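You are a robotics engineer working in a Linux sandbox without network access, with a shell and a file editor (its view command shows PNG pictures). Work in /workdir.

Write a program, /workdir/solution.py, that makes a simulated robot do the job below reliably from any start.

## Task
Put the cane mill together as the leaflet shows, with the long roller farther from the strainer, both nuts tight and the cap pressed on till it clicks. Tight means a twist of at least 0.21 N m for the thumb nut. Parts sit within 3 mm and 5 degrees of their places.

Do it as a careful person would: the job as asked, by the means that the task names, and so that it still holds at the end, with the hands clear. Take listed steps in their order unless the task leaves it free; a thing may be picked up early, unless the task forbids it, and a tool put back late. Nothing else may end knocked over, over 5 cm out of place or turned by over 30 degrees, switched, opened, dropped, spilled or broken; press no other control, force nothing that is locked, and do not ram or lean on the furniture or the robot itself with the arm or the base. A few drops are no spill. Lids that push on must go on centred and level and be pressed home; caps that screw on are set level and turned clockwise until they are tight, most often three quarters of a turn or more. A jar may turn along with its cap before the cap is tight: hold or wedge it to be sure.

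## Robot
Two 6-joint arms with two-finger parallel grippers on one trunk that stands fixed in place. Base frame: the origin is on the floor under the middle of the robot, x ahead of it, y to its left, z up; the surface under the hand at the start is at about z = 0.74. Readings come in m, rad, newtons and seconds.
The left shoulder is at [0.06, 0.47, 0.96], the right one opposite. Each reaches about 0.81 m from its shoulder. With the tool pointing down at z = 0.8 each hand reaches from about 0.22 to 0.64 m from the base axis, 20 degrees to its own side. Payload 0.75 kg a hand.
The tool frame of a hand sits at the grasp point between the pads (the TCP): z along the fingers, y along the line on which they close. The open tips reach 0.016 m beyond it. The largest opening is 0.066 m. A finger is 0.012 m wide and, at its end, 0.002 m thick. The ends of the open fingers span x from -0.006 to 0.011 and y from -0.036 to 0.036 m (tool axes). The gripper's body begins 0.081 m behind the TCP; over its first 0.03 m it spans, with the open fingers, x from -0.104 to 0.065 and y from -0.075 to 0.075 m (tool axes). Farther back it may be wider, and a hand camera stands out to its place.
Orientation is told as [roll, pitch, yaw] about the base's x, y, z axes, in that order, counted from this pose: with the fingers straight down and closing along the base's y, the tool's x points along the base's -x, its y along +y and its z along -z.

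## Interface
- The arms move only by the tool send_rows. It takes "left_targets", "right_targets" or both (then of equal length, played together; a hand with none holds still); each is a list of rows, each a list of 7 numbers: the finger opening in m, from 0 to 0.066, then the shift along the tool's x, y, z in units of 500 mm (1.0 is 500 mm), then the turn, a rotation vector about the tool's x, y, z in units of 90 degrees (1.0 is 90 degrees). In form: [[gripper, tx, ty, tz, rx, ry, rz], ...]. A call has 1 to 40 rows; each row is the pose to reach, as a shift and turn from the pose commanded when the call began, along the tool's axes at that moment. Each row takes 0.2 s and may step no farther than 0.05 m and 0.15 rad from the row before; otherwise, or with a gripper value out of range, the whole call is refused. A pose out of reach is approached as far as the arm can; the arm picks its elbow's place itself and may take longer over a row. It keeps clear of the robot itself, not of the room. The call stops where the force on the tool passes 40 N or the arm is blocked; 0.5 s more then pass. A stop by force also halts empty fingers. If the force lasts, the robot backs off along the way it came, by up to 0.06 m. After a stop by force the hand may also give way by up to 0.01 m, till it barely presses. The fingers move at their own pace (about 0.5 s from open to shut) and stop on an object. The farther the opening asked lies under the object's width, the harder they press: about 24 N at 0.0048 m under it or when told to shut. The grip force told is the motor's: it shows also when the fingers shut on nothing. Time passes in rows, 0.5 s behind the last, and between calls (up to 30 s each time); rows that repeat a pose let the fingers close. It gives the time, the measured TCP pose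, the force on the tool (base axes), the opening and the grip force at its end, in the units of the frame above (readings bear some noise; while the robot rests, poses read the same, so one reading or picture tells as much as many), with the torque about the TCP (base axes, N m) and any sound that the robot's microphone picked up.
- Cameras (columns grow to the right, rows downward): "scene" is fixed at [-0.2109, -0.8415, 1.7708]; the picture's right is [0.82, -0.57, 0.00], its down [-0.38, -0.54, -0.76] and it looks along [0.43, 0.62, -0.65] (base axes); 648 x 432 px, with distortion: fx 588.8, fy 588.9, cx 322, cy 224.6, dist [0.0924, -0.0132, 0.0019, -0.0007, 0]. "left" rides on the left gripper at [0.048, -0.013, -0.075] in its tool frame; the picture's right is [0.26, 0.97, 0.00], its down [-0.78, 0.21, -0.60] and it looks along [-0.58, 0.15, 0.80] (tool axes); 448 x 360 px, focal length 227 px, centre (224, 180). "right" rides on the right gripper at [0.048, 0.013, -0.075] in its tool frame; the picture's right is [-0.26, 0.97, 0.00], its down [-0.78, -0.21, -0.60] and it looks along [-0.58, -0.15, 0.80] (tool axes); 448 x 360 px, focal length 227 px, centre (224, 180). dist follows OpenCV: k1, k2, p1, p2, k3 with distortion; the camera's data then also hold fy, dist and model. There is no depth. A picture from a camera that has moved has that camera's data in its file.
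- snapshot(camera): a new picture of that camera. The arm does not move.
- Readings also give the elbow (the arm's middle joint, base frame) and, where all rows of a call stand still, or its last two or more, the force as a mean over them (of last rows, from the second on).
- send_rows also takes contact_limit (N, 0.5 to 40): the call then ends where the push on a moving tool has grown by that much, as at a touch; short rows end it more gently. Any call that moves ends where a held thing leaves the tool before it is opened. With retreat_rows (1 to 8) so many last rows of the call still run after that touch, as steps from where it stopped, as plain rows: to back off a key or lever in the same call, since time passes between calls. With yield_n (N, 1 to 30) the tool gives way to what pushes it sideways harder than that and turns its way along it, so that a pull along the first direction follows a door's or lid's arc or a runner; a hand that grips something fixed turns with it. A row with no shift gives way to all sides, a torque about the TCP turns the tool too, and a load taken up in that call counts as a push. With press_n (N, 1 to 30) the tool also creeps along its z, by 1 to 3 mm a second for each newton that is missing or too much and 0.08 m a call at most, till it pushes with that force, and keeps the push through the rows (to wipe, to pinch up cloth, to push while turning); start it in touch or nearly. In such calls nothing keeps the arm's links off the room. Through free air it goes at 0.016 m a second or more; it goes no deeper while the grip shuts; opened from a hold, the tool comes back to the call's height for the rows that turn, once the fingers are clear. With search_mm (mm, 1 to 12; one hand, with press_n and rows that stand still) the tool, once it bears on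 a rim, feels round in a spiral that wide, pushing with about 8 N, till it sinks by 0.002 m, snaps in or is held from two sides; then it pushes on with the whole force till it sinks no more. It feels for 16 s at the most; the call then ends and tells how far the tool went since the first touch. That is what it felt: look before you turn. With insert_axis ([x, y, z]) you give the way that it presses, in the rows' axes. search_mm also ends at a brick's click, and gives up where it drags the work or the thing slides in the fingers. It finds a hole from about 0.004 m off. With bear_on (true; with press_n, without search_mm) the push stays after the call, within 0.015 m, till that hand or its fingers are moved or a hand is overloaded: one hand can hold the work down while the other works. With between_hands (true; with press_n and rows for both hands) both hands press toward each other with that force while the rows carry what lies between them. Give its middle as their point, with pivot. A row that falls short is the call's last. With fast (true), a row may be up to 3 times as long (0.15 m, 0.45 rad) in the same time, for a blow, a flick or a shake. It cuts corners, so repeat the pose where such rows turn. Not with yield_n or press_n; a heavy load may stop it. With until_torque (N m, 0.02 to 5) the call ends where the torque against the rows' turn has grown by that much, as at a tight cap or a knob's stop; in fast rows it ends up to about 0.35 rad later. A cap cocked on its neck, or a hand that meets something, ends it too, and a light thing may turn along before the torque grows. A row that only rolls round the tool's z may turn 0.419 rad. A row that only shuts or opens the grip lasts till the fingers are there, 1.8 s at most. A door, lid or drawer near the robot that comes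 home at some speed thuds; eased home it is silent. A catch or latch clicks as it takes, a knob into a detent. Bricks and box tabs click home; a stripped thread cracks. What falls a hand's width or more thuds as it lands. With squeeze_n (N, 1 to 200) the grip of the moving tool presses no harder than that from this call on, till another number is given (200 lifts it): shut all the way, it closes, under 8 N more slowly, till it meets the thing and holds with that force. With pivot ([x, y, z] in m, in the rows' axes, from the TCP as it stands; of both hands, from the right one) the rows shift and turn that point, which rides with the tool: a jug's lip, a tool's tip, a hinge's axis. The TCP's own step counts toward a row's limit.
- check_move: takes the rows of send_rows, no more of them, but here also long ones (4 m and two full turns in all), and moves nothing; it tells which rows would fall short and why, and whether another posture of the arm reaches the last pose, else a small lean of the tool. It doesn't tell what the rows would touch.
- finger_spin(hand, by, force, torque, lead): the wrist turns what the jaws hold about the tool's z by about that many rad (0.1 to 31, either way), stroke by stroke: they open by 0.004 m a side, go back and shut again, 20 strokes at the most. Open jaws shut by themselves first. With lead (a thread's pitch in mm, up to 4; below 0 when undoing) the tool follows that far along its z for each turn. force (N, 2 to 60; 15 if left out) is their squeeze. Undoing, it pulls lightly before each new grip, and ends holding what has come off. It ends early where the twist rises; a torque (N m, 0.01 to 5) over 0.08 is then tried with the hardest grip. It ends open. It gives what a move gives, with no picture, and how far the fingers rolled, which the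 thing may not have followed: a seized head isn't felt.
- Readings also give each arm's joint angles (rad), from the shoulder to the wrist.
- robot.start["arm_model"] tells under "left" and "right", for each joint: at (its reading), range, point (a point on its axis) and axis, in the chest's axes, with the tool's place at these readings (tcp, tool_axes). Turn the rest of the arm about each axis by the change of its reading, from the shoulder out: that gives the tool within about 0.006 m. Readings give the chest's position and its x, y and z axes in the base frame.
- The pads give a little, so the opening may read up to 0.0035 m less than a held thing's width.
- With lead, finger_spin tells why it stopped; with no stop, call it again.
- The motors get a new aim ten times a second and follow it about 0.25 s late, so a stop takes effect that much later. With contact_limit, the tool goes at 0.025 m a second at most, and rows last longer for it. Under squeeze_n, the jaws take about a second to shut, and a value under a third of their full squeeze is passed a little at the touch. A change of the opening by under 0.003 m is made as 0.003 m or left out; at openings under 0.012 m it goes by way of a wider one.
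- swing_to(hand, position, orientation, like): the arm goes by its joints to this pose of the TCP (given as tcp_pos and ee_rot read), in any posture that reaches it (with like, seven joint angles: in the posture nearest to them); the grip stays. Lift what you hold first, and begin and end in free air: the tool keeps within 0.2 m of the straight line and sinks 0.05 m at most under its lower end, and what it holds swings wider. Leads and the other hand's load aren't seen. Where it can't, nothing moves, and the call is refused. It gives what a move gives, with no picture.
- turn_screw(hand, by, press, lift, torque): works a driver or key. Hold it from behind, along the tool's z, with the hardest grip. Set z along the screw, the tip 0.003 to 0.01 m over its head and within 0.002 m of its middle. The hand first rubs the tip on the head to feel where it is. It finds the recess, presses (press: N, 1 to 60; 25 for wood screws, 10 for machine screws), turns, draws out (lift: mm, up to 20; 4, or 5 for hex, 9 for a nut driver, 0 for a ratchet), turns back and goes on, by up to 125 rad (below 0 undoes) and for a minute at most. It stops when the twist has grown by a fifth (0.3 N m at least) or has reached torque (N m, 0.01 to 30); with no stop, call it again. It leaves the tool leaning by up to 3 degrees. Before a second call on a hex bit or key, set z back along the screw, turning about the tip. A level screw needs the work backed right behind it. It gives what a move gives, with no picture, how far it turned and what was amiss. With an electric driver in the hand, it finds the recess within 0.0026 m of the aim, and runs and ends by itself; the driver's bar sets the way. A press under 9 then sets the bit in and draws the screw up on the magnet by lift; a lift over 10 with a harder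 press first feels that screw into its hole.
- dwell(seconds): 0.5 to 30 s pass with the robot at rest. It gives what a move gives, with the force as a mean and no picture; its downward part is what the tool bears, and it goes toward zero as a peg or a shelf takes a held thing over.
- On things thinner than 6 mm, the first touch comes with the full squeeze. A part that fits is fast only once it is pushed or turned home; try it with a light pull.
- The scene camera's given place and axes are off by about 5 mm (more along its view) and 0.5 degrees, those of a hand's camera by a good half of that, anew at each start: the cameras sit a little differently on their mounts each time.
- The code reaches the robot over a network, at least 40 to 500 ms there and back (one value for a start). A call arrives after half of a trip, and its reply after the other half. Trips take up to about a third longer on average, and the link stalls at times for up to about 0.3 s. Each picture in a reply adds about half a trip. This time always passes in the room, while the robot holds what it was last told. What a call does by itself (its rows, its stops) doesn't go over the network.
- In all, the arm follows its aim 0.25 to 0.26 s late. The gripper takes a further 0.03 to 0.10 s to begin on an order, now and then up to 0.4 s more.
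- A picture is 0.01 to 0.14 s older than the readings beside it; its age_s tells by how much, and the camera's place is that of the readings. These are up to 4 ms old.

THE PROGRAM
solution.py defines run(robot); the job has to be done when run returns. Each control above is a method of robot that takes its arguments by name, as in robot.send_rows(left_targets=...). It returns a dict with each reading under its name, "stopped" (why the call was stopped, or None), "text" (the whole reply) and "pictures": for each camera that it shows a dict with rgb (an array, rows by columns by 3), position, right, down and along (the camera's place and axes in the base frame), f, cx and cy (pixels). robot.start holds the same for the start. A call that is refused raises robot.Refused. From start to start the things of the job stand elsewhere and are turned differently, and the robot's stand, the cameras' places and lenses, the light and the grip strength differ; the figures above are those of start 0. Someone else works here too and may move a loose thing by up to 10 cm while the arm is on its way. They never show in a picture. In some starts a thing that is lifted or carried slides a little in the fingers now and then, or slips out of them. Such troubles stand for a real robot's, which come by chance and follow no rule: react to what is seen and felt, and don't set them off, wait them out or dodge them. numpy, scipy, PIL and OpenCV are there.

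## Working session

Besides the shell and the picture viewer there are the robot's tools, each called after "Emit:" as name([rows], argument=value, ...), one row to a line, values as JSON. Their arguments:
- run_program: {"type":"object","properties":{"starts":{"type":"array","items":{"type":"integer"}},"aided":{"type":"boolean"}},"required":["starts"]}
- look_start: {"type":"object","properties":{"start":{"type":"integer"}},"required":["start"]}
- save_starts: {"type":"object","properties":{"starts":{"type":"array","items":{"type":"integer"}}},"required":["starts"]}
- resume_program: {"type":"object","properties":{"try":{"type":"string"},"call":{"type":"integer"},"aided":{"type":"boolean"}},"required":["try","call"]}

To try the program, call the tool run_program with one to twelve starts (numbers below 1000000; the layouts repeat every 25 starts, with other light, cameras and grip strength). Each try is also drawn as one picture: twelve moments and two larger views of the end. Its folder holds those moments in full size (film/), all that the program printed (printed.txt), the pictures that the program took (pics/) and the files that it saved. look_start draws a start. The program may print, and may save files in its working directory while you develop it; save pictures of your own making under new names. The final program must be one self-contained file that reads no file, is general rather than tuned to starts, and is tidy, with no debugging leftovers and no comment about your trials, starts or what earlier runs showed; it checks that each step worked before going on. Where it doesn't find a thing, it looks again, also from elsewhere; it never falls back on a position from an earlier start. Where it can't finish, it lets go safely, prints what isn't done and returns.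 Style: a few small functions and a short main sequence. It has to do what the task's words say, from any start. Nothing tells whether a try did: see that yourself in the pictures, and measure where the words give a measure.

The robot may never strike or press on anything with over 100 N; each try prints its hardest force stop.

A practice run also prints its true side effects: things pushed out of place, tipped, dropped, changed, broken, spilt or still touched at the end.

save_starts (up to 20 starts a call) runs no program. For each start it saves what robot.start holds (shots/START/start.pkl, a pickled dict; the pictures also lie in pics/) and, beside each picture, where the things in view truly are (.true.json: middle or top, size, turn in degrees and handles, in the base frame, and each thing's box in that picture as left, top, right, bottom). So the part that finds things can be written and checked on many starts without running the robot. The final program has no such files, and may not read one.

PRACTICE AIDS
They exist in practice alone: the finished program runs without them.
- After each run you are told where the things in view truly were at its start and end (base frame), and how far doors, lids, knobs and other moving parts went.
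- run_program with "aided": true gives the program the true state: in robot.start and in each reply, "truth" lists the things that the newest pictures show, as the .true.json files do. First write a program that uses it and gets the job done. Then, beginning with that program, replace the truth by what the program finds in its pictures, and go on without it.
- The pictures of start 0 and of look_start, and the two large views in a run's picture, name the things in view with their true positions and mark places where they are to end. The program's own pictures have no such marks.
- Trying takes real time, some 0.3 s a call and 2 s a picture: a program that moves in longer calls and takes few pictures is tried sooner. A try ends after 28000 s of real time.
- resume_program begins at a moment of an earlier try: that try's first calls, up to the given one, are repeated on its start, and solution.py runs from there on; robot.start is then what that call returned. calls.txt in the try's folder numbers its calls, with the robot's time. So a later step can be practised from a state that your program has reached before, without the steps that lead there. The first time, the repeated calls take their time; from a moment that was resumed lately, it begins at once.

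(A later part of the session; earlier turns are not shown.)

```bash
cd /workdir; ls; wc -l src/*
```

```text
build.py
d.sh
dev
lay.py
lay2.py
pics
plot.py
runs
shots
solution.py
src
start0
v
   94 src/a_geom.py
   94 src/b_shape.py
   60 src/c_parts.py
  129 src/d_fit.py
  109 src/e_kin.py
  101 src/e_room.py
  181 src/f_arm.py
   88 src/g_plan.py
   70 src/h_calib.py
   89 src/i_cell.py
  171 src/j_find.py
  126 src/k_hold.py
   78 src/l_survey.py
  119 src/m_steps.py
   86 src/n_nuts.py
 1595 total
```

```bash
cd /workdir; cat src/a_geom.py src/b_shape.py src/c_parts.py
```

```text
import functools
import itertools

import cv2
import numpy as np
from scipy.spatial.transform import Rotation


class Setback(Exception):
    """A step did not go as meant."""


# ---------------------------------------------------------------- poses
# Poses are 4 x 4 matrices; lengths are in metres unless a name or a comment says mm.

MM = 1e-3
TABLE_Z = 0.74
UP = np.array([0.0, 0.0, 1.0])
FINGERS_DOWN = np.diag([-1.0, 1.0, -1.0])


def rot(vector):
    return cv2.Rodrigues(np.asarray(vector, float))[0]


def about(axis, angles):
    """Rotations about the x, y or z axis."""
    R = np.tile(np.eye(3), np.shape(angles) + (1, 1))
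    i, j = (axis + 1) % 3, (axis + 2) % 3
    R[..., i, i] = R[..., j, j] = np.cos(angles)
    R[..., j, i], R[..., i, j] = np.sin(angles), -np.sin(angles)
    return R


def rotvec(matrix):
    return Rotation.from_matrix(matrix[:3, :3]).as_rotvec()


def pose(position=(0, 0, 0), rotation=None, yaw=0.0):
    T = np.eye(4)
    T[:3, :3] = rot(UP * yaw) if rotation is None else rotation
    T[:3, 3] = position
    return T


def inverse(T):
    return pose(-T[:3, :3].T @ T[:3, 3], T[:3, :3].T)


def apply(T, points):
    return np.asarray(points, float) @ T[:3, :3].T + T[:3, 3]


def moved(T, shift=(0, 0, 0), turn=(0, 0, 0)):
    """T shifted, and turned about its own origin, along the world's axes."""
    return pose(T[:3, 3] + shift, rot(turn) @ T[:3, :3])


def difference(A, B):
    """The shift and turn that bring pose B to pose A."""
    return np.r_[A[:3, 3] - B[:3, 3], rotvec(A[:3, :3] @ B[:3, :3].T)]


def raised(T, height):
    T = T.copy()
    T[..., 2, 3] += height
    return T


def aimed(heading, tilt):
    """The tool's axes when it leans by tilt toward the heading and its fingers close level."""
    return about(2, heading) @ about(1, -tilt) @ FINGERS_DOWN


def unit(v):
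    return v / np.maximum(np.linalg.norm(v, axis=-1, keepdims=True), 1e-12)


def shortest_turn(a, b):
    return unit(np.cross(a, b)) * np.arccos(np.clip(a @ b, -1, 1))


def wrap(angle, period=2 * np.pi):
    return (angle + period / 2) % period - period / 2


def yaw_of(T):
    return np.arctan2(T[1, 0] - T[0, 1], T[0, 0] + T[1, 1])


def tilt_of(T):
    return np.arccos(np.clip(T[2, 2], -1, 1))


# ---------------------------------------------------------------- shapes

class Shape:
    """Edges, each with the normals of the two faces that meet there, and convex solids."""
    PLANES = 14

    def __init__(self, edges=None, solids=None):
        self.edges = np.zeros((0, 4, 3)) if edges is None else edges
        self.solids = np.zeros((0, self.PLANES, 4)) if solids is None else solids

    def __add__(self, other):
        return Shape(np.r_[self.edges, other.edges], np.r_[self.solids, other.solids])

    def at(self, T):
        edges = self.edges @ T[:3, :3].T
        edges[:, :2] += T[:3, 3]
        return Shape(edges, self.solids @ inverse(T))

    def shifted(self, x=0, y=0, z=0):
        return self.at(pose(np.array([x, y, z]) * MM))

    def blind(self):
        """The same solids without edges: they hide things but are not looked for."""
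        return Shape(solids=self.solids)


def polygon(n, phase=0.0):
    angles = phase + 2 * np.pi * np.arange(n) / n
    return np.c_[np.cos(angles), np.sin(angles)]


def rectangle(x0, x1, y0, y1):
    return np.array([[x0, y0], [x1, y0], [x1, y1], [x0, y1]], float)


def faces(outline, levels):
    rings = np.array([np.c_[outline * scale, np.full(len(outline), z)] for scale, z in levels]) * MM
    along = np.roll(rings, -1, 1) - rings
    return rings, unit(np.cross(along[:-1] + along[1:], rings[1:] - rings[:-1]))


def loft(outline, levels, solid=True):
    """An outline (mm) drawn at each (scale, height), from the bottom up."""
    rings, sides = faces(outline, levels)
    lid = np.tile(UP, (1, len(outline), 1))
    normals = np.r_[-lid, sides, lid]
    around = np.stack([rings, np.roll(rings, -1, 1), normals[:-1], normals[1:]], 2)
    upward = np.stack([rings[:-1], rings[1:], np.roll(sides, 1, 1), sides], 2)
    shape = Shape(np.r_[around.reshape(-1, 4, 3), upward.reshape(-1, 4, 3)])
    if solid:
        rings, sides = faces(outline[::max(1, len(outline) // 12)], levels)
        for low, high, side in zip(rings[:-1], rings[1:], sides):
            if high[0, 2] > low[0, 2]:
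                planes = np.r_[np.c_[side, -np.sum(side * low, 1)], [[0, 0, -1, low[0, 2]], [0, 0, 1, -high[0, 2]]]]
                shape += Shape(solids=np.resize(planes, (1, Shape.PLANES, 4)))
    return shape


def turned(*levels):
    """A body of revolution from (radius, height) pairs."""
    return loft(polygon(36), levels)


def block(x0, x1, y0, y1, z0, z1):
    return loft(rectangle(x0, x1, y0, y1), [(1, z0), (1, z1)])


def mouth(outline, z):
    """The rim of a hole in a face that looks up."""
    ring = np.c_[outline, np.full(len(outline), z)] * MM
    up = np.tile(UP, (len(ring), 1))
    return Shape(np.stack([ring, np.roll(ring, -1, 0), up, -up], 1))


def bore(radius, z):
    return mouth(polygon(24) * radius, z)


def hidden(solids, eye, points, margin=0.0007):
    """Whether a solid stands between the eye and each point."""
    covered = np.zeros(len(points), bool)
    rays = (points - eye).astype(np.float32)
    end = 1 - margin / np.linalg.norm(rays, axis=1)
    for planes in solids.astype(np.float32):
        gap = (planes[:, :3] @ eye.astype(np.float32) + planes[:, 3] + 0.0002)[:, None]
        rate = planes[:, :3] @ rays.T
        with np.errstate(divide="ignore", invalid="ignore"):
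            t = -gap / rate
        enter = np.where(rate < 0, t, 0).max(0)
        leave = np.minimum(np.where(rate >= 0, t, 1).min(0), end)
        covered |= enter < leave
    return covered


# ---------------------------------------------------------------- the mill and its parts (mm)

def square(half):
    return rectangle(-half, half, -half, half)


def star(n, radii, phases):
    angles = (np.arange(n)[:, None] + phases) * 2 * np.pi / n
    return np.c_[(radii * np.cos(angles)).ravel(), (radii * np.sin(angles)).ravel()]


def pair(shape, y):
    return shape.shifted(y=y) + shape.shifted(y=-y)


def toward_robot(shape, y, z):
    return shape.at(pose([0, y * MM, z * MM], rot([0, -np.pi / 2, 0])))


def roller_shape(square_end):
    return (turned((7.0, 0), (7.8, 1), (7.8, 17.1), (23.7, 17.1), (23.7, 77.3), (22.6, 82.2),
                   (7.8, 82.2), (7.8, 106.7))
            + loft(square(5.1), [(1, 106.7), (1, square_end)]))


SEAT_Y, POST_Y, DECK = 27, 92.1, 43.4
TRAY = rectangle(-74.5, 57.8, -115.2, 115.2)
BASE = (loft(TRAY, [(1, 4.6), (1, 38.4)]) + loft(TRAY, [(1, 38.4), (1, DECK)]).blind()
        + loft(TRAY, [(1, 38.4), (1, 48.7)], solid=False)
        + (block(-74.5, -72.5, -115.2, 115.2, DECK, 48.7) + block(55.8, 57.8, -115.2, 115.2, DECK, 48.7)
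           + pair(block(-74.5, 57.8, -1, 1, DECK, 48.7), 114.2)).blind()
        + bore(16.9, DECK).shifted(-46.2, -71.9) + toward_robot(turned((4.7, 74.5), (4.7, 96.2)), -71.9, 29.6)
        + pair(turned((19, DECK), (19, 57.7)) + bore(13.4, 57.7), SEAT_Y)
        + pair(turned((2.8, DECK), (2.8, 56.5), (1.4, 58.5)).shifted(-51), 27)
        + pair(turned((8.9, DECK), (8.9, 135.8), (3.8, 135.8), (3.8, 159.8), (2.8, 160.8)), POST_Y))
SHAPES = {
    "bush": (turned((10, 0), (11.7, 2), (11.7, 10.7), (15.7, 10.7), (15.7, 17.8), (15.4, 18.5), (15, 19))
             + bore(8.8, 19)),
    "strainer": (turned((13.8, 0), (16.7, 11.8), (20.5, 11.8), (20.5, 14.3)) + bore(14.7, 14.3)
                 + turned((6, 25.9), (6, 38.6), (5, 39.6))),
    "long roller": roller_shape(144.7) + turned((2.5, 144.7), (2.5, 155.2)),
    "short roller": roller_shape(127.3),
    "guide": (block(-13, 17.1, -36.9, 36.9, 0, 5.2) + block(13.4, 17.1, -25.8, 25.8, 5.2, 79.5)
              + pair(bore(3.6, 5.2), 27) + toward_robot(turned((16.8, -13.4), (20.2, 3)), 0, 54.3)),
    "bridge": block(-23.9, 23.9, -109.7, 109.7, 0, 10.6) + pair(bore(11.7, 10.6), 26.9) + pair(bore(4.6, 10.6), 91.9),
    "nut": (loft(star(10, [14.5, 15.4], [0, 0.5]), [(1, 5.8), (1, 16)], solid=False)
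            + turned((7, 0), (7, 5.8), (14.4, 5.8), (14.4, 16)).blind() + bore(4.2, 16)),
    "gear": (loft(star(12, [21.5, 30.3, 30.3, 21.5], [-0.32, -0.094, 0.094, 0.32]), [(1, 0), (1, 9.8)], solid=False)
             + turned((22, 0), (22, 9.8)).blind() + turned((13, 9.8), (13, 21.8)) + mouth(square(5.7), 21.8)),
    "crank": (turned((13.2, 0), (13.2, 15.7)) + mouth(square(5.6), 15.7) + block(12, 113, -8.3, 8.3, 0, 7.4)
              + turned((6.6, 7.4), (10.6, 10.1), (10.6, 50.2), (6.9, 57.3)).shifted(106.9)),
    "cap": turned((12.2, 0), (12.2, 15.2), (10.4, 16.5)),
}

SHAFT_ENDS = {"long roller": loft(square(5.1), [(1, 106.7), (1, 144.7)]) + turned((2.5, 144.7), (2.5, 155.2)),
              "short roller": loft(square(5.1), [(1, 106.7), (1, 127.3)])}
HOLDER = block(-36, 36, -85, 85, 0, 24) + pair(bore(8.5, 24), 42)
LEAFLET = block(-12, 0, -220, 220, 0, 330).at(pose(rotation=about(1, 0.63)))
LEAFLET_FOOT = block(0, 12, -210, 210, 0, 4)
STAND = block(0, 168, -790, 790, 740, 843) + pair(turned((100, 843), (100, 1000)).shifted(60), 470)
```

```bash
cd /workdir; cat src/d_fit.py src/e_kin.py src/e_room.py
```

```text
# ---------------------------------------------------------------- fitting shapes to pictures

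SLOPE_UNIT = np.float32(2e-4)


class View:
    """A picture, the pose of its camera and what is known to block its sight."""

    def __init__(self, picture, camera, mask=None):
        self.rgb, self.camera = picture["rgb"], camera
        self.focal = np.array([picture["f"], picture.get("fy", picture["f"])])
        self.centre = np.array([picture["cx"], picture["cy"]]) - 0.5
        self.lens = np.array([[self.focal[0], 0, self.centre[0]], [0, self.focal[1], self.centre[1]], [0, 0, 1]])
        if "dist" in picture:
            self.rgb = cv2.undistort(self.rgb, self.lens, np.asarray(picture["dist"], float))
        self.mask = np.zeros(self.rgb.shape[:2], bool) if mask is None else mask
        smooth = cv2.GaussianBlur(self.rgb.astype(np.float32), (0, 0), 0.7)
        colour = smooth @ np.array([[0.33, 0.8, 0.4], [0.34, -0.8, 0.4], [0.33, 0, -0.8]], np.float32)
        gain = 1 / (25 + 0.5 * cv2.GaussianBlur(colour[..., 0], (0, 0), 6))[..., None] / SLOPE_UNIT
        self.slopes = [(cv2.Sobel(colour, -1, dx, 1 - dx, scale=1 / 8) * gain).astype(np.int16) for dx in (1, 0)]

    @property
    def eye(self):
        return self.camera[:3, 3]

    def project(self, points):
        local = (points - self.eye) @ self.camera[:3, :3]
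        depth = np.maximum(local[..., 2:], 1e-3)
        return local[..., :2] / depth * self.focal + self.centre

    def shows(self, pixels, border=2):
        size = np.array(self.mask.shape[::-1])
        index = np.clip(np.rint(pixels), 0, size - 1).astype(int)
        return np.all((pixels >= border) & (pixels < size - 1 - border), -1) & ~self.mask[index[..., 1], index[..., 0]]

    def contrast(self, pixels, normals):
        """The strength of an edge across the normals, at rows of pixels."""
        pixels = pixels.astype(np.float32)
        dx, dy = (cv2.remap(s, pixels[..., 0], pixels[..., 1], cv2.INTER_LINEAR) * SLOPE_UNIT for s in self.slopes)
        across = np.linalg.norm(dx * normals[:, None, :1] + dy * normals[:, None, 1:], axis=-1)
        along = np.linalg.norm(dy * normals[:, None, :1] - dx * normals[:, None, 1:], axis=-1)
        return np.maximum(across - 0.6 * along, 0)


def outline(shape, view, others=None, spacing=3.0):
    """Points on the edges that the camera can see, their normals in the picture and their edges' numbers."""
    a, b, first, second = shape.edges.transpose(1, 0, 2)
    sight = view.eye - (a + b) / 2
    front = [np.sum(n * sight, 1) > 0 for n in (first, second)]
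    sharp = np.sum(first * second, 1) < 0.75
    ahead = np.maximum((a - view.eye) @ view.camera[:3, 2], (b - view.eye) @ view.camera[:3, 2]) > 0.03
    drawn = np.flatnonzero(ahead & ((front[0] != front[1]) | (sharp & front[0])))
    lengths = np.minimum(np.linalg.norm(view.project(b[drawn]) - view.project(a[drawn]), axis=1), 600)
    ends = np.cumsum(lengths)
    marks = np.arange(spacing / 2, ends[-1] if len(ends) else 0, spacing)
    which = np.searchsorted(ends, marks)
    edge = drawn[which]
    points = b[edge] + (a[edge] - b[edge]) * ((ends[which] - marks) / lengths[which])[:, None]
    keep = view.shows(view.project(points)) & ((points - view.eye) @ view.camera[:3, 2] > 0.03)
    points, edge = points[keep], edge[keep]
    keep = ~hidden(shape.solids if others is None else np.r_[shape.solids, others.solids], view.eye, points)
    points, edge = points[keep], edge[keep]
    step = unit(view.project(points + 1e-4 * unit(b[edge] - a[edge])) - view.project(points))
    return points, step[:, ::-1] * [1, -1], edge


def edge_peaks(view, pixels, normals, reach):
    """The places and strengths of the edges along each normal."""
    steps = np.arange(-reach - 1, reach + 1.1, 0.5)
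    rows = pixels[:, None] + normals[:, None] * steps[:, None]
    strength = view.contrast(rows, normals)
    left, mid, right = strength[:, :-2], strength[:, 1:-1], strength[:, 2:]
    peak = (mid > left) & (mid >= right) & (mid > 0.012) & view.shows(rows[:, 1:-1], 1)
    places = steps[1:-1] + 0.25 * (left - right) / np.minimum(left - 2 * mid + right, -1e-9)
    return np.where(peak, places, 0), np.where(peak, mid / (mid + 0.04), 0)


def best_shift(view, pixels, normals, reach):
    """The shift in the picture that lays an outline best on its edges."""
    pick = slice(None, None, max(1, len(pixels) // 160))
    steps = np.arange(-reach, reach + 0.1, 1.5)
    shifts = np.stack(np.meshgrid(steps, steps), -1).reshape(-1, 2)
    strength = view.contrast(pixels[pick, None] + shifts, normals[pick])
    score = np.mean(strength / (strength + 0.05), 0)
    return shifts[np.argmax(score * (1 - 0.1 * np.sum(shifts ** 2, 1) / reach ** 2))]


def pixel_jacobian(view, points, origin):
    """How the points' pixels move with a shift and a turn about the origin."""
    local = (points - view.eye) @ view.camera[:3, :3]
    axes = view.camera[:3, :3].T
    shift = (axes[:2] - (local[:, :2] / local[:, 2:])[..., None] * axes[2]) * (view.focal / local[:, 2:])[..., None]
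    return np.concatenate([shift, np.cross((points - origin)[:, None], shift)], -1)


def fit(shape, guess, views, doubt, others=None, search=0, reaches=(5, 3, 2)):
    """The pose near the guess at which a shape's edges lie on those in the views.

    doubt holds the guess's standard errors (shift, turn), or their covariance. Also gives the
    share of the outline that was found and the number of outline points in sight.
    """
    doubt = np.asarray(doubt, float)
    prior = np.linalg.inv(doubt if doubt.ndim == 2 else np.diag(doubt ** 2))
    T, found, count = guess, 0.0, 0
    for reach in reaches:
        rows = []
        for view in views:
            points, normals, _ = outline(shape.at(T), view, others)
            if len(points) >= 8:
                pixels = view.project(points)
                shift = best_shift(view, pixels, normals, search) if search else np.zeros(2)
                places, weights = edge_peaks(view, pixels + shift, normals, reach)
                J = np.einsum("ni,nij->nj", normals, pixel_jacobian(view, points, T[:3, 3]))
                rows.append((J, places + (normals @ shift)[:, None], weights, normals @ shift))
        if not rows:
            return T, 0.0, 0
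        J, places, weights, expected = (np.concatenate(column) for column in zip(*rows))
        index, offset = np.arange(len(J)), difference(guess, T)
        for width in np.geomspace(0.7 * reach, max(0.2 * reach, 0.7), 6):
            likely = weights * np.exp(-0.5 * ((places - expected[:, None]) / width) ** 2)
            best = likely.argmax(1)
            weighted = J.T * likely[index, best] * 0.5
            step = np.linalg.solve(weighted @ J + prior, weighted @ places[index, best] + prior @ offset)
            expected = J @ step
        T, search = moved(T, step[:3], step[3:]), 0
        found, count = np.mean(np.max(weights * (np.abs(places - expected[:, None]) < 1.0), 1)), len(J)
    return T, found, count


# ---------------------------------------------------------------- an arm's geometry

JOINTS = [0, 1, 3, 4, 5, 6]
JOINT_AXES = np.array([UP, [0, 1, 0], [0, 1, 0], UP, [0, 1, 0], UP])


def camera_pose(picture):
    axes = np.array([picture["right"], picture["down"], picture["along"]]).T
    return pose(picture["position"], Rotation.from_matrix(axes).as_matrix())


def tool_pose(reply, side):
    return pose(reply[side + "_tcp_pos"], Rotation.from_euler("xyz", reply[side + "_ee_rot"]).as_matrix() @ FINGERS_DOWN)


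class Linkage:
    """An arm's links, with the errors of its joint readings and of its camera's mount.

    Angles are counted from the arm standing straight up, the same way round for both arms.
    """

    def __init__(self, start, side):
        model = start["arm_model"][side]
        self.side = side
        axes, points = unit(np.array(model["axis"])[JOINTS]), np.array(model["point"])[JOINTS]
        T, upright, directions = np.eye(4), [], []
        for axis, point, angle in zip(axes, points, np.array(model["at"])[JOINTS]):
            upright.append(apply(T, point))
            directions.append(T[:3, :3] @ axis)
            T = T @ pose(point, rot(-angle * axis)) @ pose(-point)
        self.signs = np.sign(np.sum(directions * JOINT_AXES, 1))
        self.limits = np.sort(np.array(model["range"])[JOINTS] * self.signs[:, None], 1)
        self.shoulder = upright[1] + start["chest position"]
        self.upper = (upright[2] - upright[1]) * [1, 0, 1]
        self.fore = upright[4][2] - upright[2][2]
        self.hand = apply(T, model["tcp"])[2] - upright[4][2]
        self.given_mount = inverse(tool_pose(start, side)) @ camera_pose(start["pictures"][side])
        self.mount = self.given_mount
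        self.errors = np.zeros(10)

    def angles(self, reply):
        return self.sharpened(np.array(reply[self.side + "_joint angles"])[JOINTS] * self.signs, tool_pose(reply, self.side))

    def sharpened(self, q, told):
        """The joint readings as a told tool pose implies them; it bears less noise than they do."""
        implied = self.backward(told)
        return implied if np.abs(implied - q).max() < 0.05 else q

    def frames(self, q):
        T, out = np.eye(4), []
        for link, axis, angle in zip((self.shoulder, 0 * UP, self.upper, self.fore * UP, 0 * UP, 0 * UP), JOINT_AXES, q):
            T = T @ pose(link, rot(axis * angle))
            out.append(T)
        return out + [T @ pose(self.hand * UP)]

    def forward(self, q):
        return self.frames(q)[-1]

    def backward(self, T):
        """The angles, elbow up and wrist bent down, for one tool pose or many; NaN out of reach."""
        x, y, z = np.moveaxis(T[..., :3, 3] - self.hand * T[..., :3, 2] - self.shoulder, -1, 0)
        span, upper = np.sqrt(x * x + y * y + z * z), np.linalg.norm(self.upper)
        cosine = (span ** 2 - upper ** 2 - self.fore ** 2) / (2 * upper * self.fore)
        bend, offset = np.arccos(np.where(abs(cosine) < 1, cosine, np.nan)), np.arctan2(self.upper[0], self.upper[2])
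        waist = np.arctan2(y, x)
        lift = np.arccos(z / span) - np.arctan2(self.fore * np.sin(bend), upper + self.fore * np.cos(bend))
        R = np.swapaxes(about(2, waist) @ about(1, lift + bend), -1, -2) @ T[..., :3, :3]
        return np.stack([waist, lift - offset, bend + offset, np.arctan2(R[..., 1, 2], R[..., 0, 2]),
                         np.arccos(np.clip(R[..., 2, 2], -1, 1)), np.arctan2(R[..., 2, 1], -R[..., 2, 0])], -1)

    def ease(self, q):
        """How far a posture is from the joints' ends and from a straight elbow or wrist: 1 is far, 0 is there."""
        ends = np.minimum(q - self.limits[:, 0], self.limits[:, 1] - q).min(-1)
        return np.nan_to_num(np.minimum.reduce([(ends - 0.1) / 0.2, (q[..., 2] - 0.36) / 0.5, (q[..., 4] - 0.12) / 0.35]), nan=-1)

    def jacobian(self, q, point=(0, 0, 0)):
        """The shift of a point that rides with the tool, and the tool's turn, for a turn of each joint."""
        frames = np.array(self.frames(q))
        axes = np.einsum("nij,nj->ni", frames[:6, :3, :3], JOINT_AXES)
        return np.c_[np.cross(axes, apply(frames[-1], point) - frames[:6, :3, 3]), axes].T

    def loads(self, q):
        """The lever (m) of the hand's weight about each joint."""
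        return -self.jacobian(q, (0, 0, -0.1))[2]

    def misreading(self, q, errors=None):
        errors = self.errors if errors is None else errors
        return errors[:6] + np.r_[0, errors[6:], 0] * self.loads(q)

    def true_pose(self, q, errors=None):
        return self.forward(q + self.misreading(q, errors))

    def readings_for(self, T):
        """What the joints read when the tool is truly at T."""
        q = self.backward(T)
        if np.isnan(q).any():
            raise Setback("a pose is out of reach")
        return q - self.misreading(q - self.errors[:6])

    def outward(self, T):
        return unit((T[:3, 3] - self.shoulder) * [1, 1, 0])

    def levelled(self, q, up):
        """These readings with the wrist turned so that a direction of the tool points up, where the wrist allows."""
        wrist = self.true_pose(q) @ pose(-self.hand * UP)
        level = self.backward(moved(wrist, turn=shortest_turn(wrist[:3, :3] @ up, UP)) @ pose(self.hand * UP)) - self.misreading(q)
        return level if level[4] > 0.1 and np.abs(level - q).max() < 1.3 and np.abs(level).max() < 3.05 else q




# ---------------------------------------------------------------- the gripper and the room around it (mm)

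FINGER = np.array([[16, -1.2, 8.8, 0, 1.4], [0, -7.5, 12.2, 1, 8.5], [-20, -15, 16.5, 3, 18],
                   [-32, -20, 20, 4.5, 23], [-44, -25, 29, 6, 28], [-70, -22, 22, 6, 28]])


def box_points(low, high, spacing, radius):
    axes = [np.linspace(a, b, int(np.ceil((b - a) / spacing)) + 1) for a, b in zip(low, high)]
    points = np.stack(np.meshgrid(*axes), -1).reshape(-1, 3)
    points = points[np.any((points == low) | (points == high), 1)]
    return np.c_[points, np.full(len(points), radius)]


def finger_balls(z, spacing, radius):
    _, x0, x1, y0, y1 = (np.interp(-z, -FINGER[:, 0], column) for column in FINGER.T)
    balls = box_points([x0, y0, z], [x1, y1, z], spacing, radius)
    return balls[(balls[:, 0] == x0) | (balls[:, 0] == x1) | (balls[:, 1] == y0) | (balls[:, 1] == y1)]


FINGER_BALLS = np.concatenate([finger_balls(z, 6, 0) for z in (11, 5, -1, -8)]
                              + [finger_balls(z, 10, 1.5) for z in (-16, -24, -32, -40, -48, -58)]) * MM
BODY_BALLS = np.concatenate([
    box_points([-15, -70, -94], [17, 70, -76], 14, 9), box_points([-98, -13, -120], [-30, 13, -95], 14, 13),
    box_points([30, -3, -80], [40, 3, -78], 10, 6), box_points([49, -14, -82], [57, 14, -77], 9, 11),
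    [[0, 0, z, 38] for z in range(-110, -211, -20)]]) * MM


def gripper_balls(opening):
    """Balls (x, y, z, radius) that cover the gripper but for the very tips."""
    finger = FINGER_BALLS + [0, opening / 2, 0, 0]
    return np.r_[finger, finger * [1, -1, 1, 1], BODY_BALLS]


def finger_mask(view, opening):
    mask = np.zeros(view.mask.shape, np.uint8)
    corners = FINGER[:, [[1, 3, 0], [1, 4, 0], [2, 3, 0], [2, 4, 0]]] * MM + [0, opening / 2, 0]
    for side in (1, -1):
        pixels = np.rint(view.project(corners * [1, side, 1])).astype(np.int32)
        for low, high in zip(pixels, pixels[1:]):
            cv2.fillConvexPoly(mask, cv2.convexHull(np.r_[low, high]), 1)
    return cv2.dilate(mask, np.ones((5, 5), np.uint8)) > 0


def edge_points(shape, count=1):
    a, b = shape.edges[:, :1], shape.edges[:, 1:2]
    return (a + (b - a) * (np.arange(count) / count)[:, None]).reshape(-1, 3)


class Terrain:
    """The heights of what stands on the table. A way that is free at its foot is free all the way up."""
    CELL, CORNER, SIZE = 0.0015, np.array([0.05, -0.72]), np.array([570, 960])
    RINGS = np.array([0, 1, 2, 3, 4, 6, 8, 11, 15, 20, 26, 33, 42])

    def __init__(self, shapes):
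        self.ground = np.full(self.SIZE, TABLE_Z, np.float32)
        for shape in shapes:
            self.stamp(self.ground, shape)

    def layers(self):
        """The greatest height within each ring around each cell."""
        heights, layers = self.ground, np.zeros((*self.SIZE, len(self.RINGS)), np.float32)
        for ring in range(self.RINGS[-1] + 1):
            layers[..., self.RINGS == ring] = heights[..., None]
            heights = cv2.dilate(heights, cv2.getStructuringElement(cv2.MORPH_RECT if ring % 2 else cv2.MORPH_CROSS, (3, 3)))
        return layers

    def cells(self, points):
        return np.clip(np.rint((points[..., :2] - self.CORNER) / self.CELL), 0, self.SIZE - 1).astype(int)

    def heights(self, points):
        return self.ground[tuple(self.cells(points).T)]

    def rest(self, places, points):
        """The height at which a thing made of these points comes to rest over each place."""
        stride = np.array([self.SIZE[1], 1])
        index = (self.cells(places) @ stride)[:, None] + np.rint(points[:, :2] / self.CELL).astype(int) @ stride
        return np.max(np.take(self.ground, index, mode="clip") - points[:, 2].astype(np.float32), 1)

    def stamp(self, heights, shape):
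        points = edge_points(shape, 6)
        cells = self.cells(points)
        np.maximum.at(heights, tuple(cells.T), points[:, 2])
        (i0, j0), (i1, j1) = cells.min(0), cells.max(0) + 1
        grid = np.stack(np.mgrid[i0:i1, j0:j1], -1) * self.CELL + self.CORNER
        for planes in shape.solids:
            slope = np.where(abs(planes[:, 2]) < 1e-6, 1e-6, planes[:, 2])
            levels = (self.CELL / 2 - grid @ planes[:, :2].T - planes[:, 3]) / slope
            top, bottom = levels[..., slope > 0].min(-1), levels[..., slope < 0].max(-1)
            heights[i0:i1, j0:j1] = np.maximum(heights[i0:i1, j0:j1], np.where(top > bottom, top - self.CELL / 2, 0))

    def clearance(self, tools, balls):
        """The least gap (m) between the terrain and the balls, for each tool pose."""
        points = np.einsum("nij,bj->nbi", tools[:, :3, :3], balls[:, :3], optimize=True) + tools[:, None, :3, 3]
        cells = self.cells(points)
        above = points[..., 2:].astype(np.float32) - self.layers[cells[..., 0], cells[..., 1]]
        beside = (np.r_[0, self.RINGS[:-1] + 0.5] * self.CELL).astype(np.float32)
        gaps = np.sqrt((np.maximum(above, 0) ** 2 + beside ** 2).min(-1)) + np.minimum(above[..., 0], 0)
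        return (gaps - balls[:, 3]).min(-1)
```

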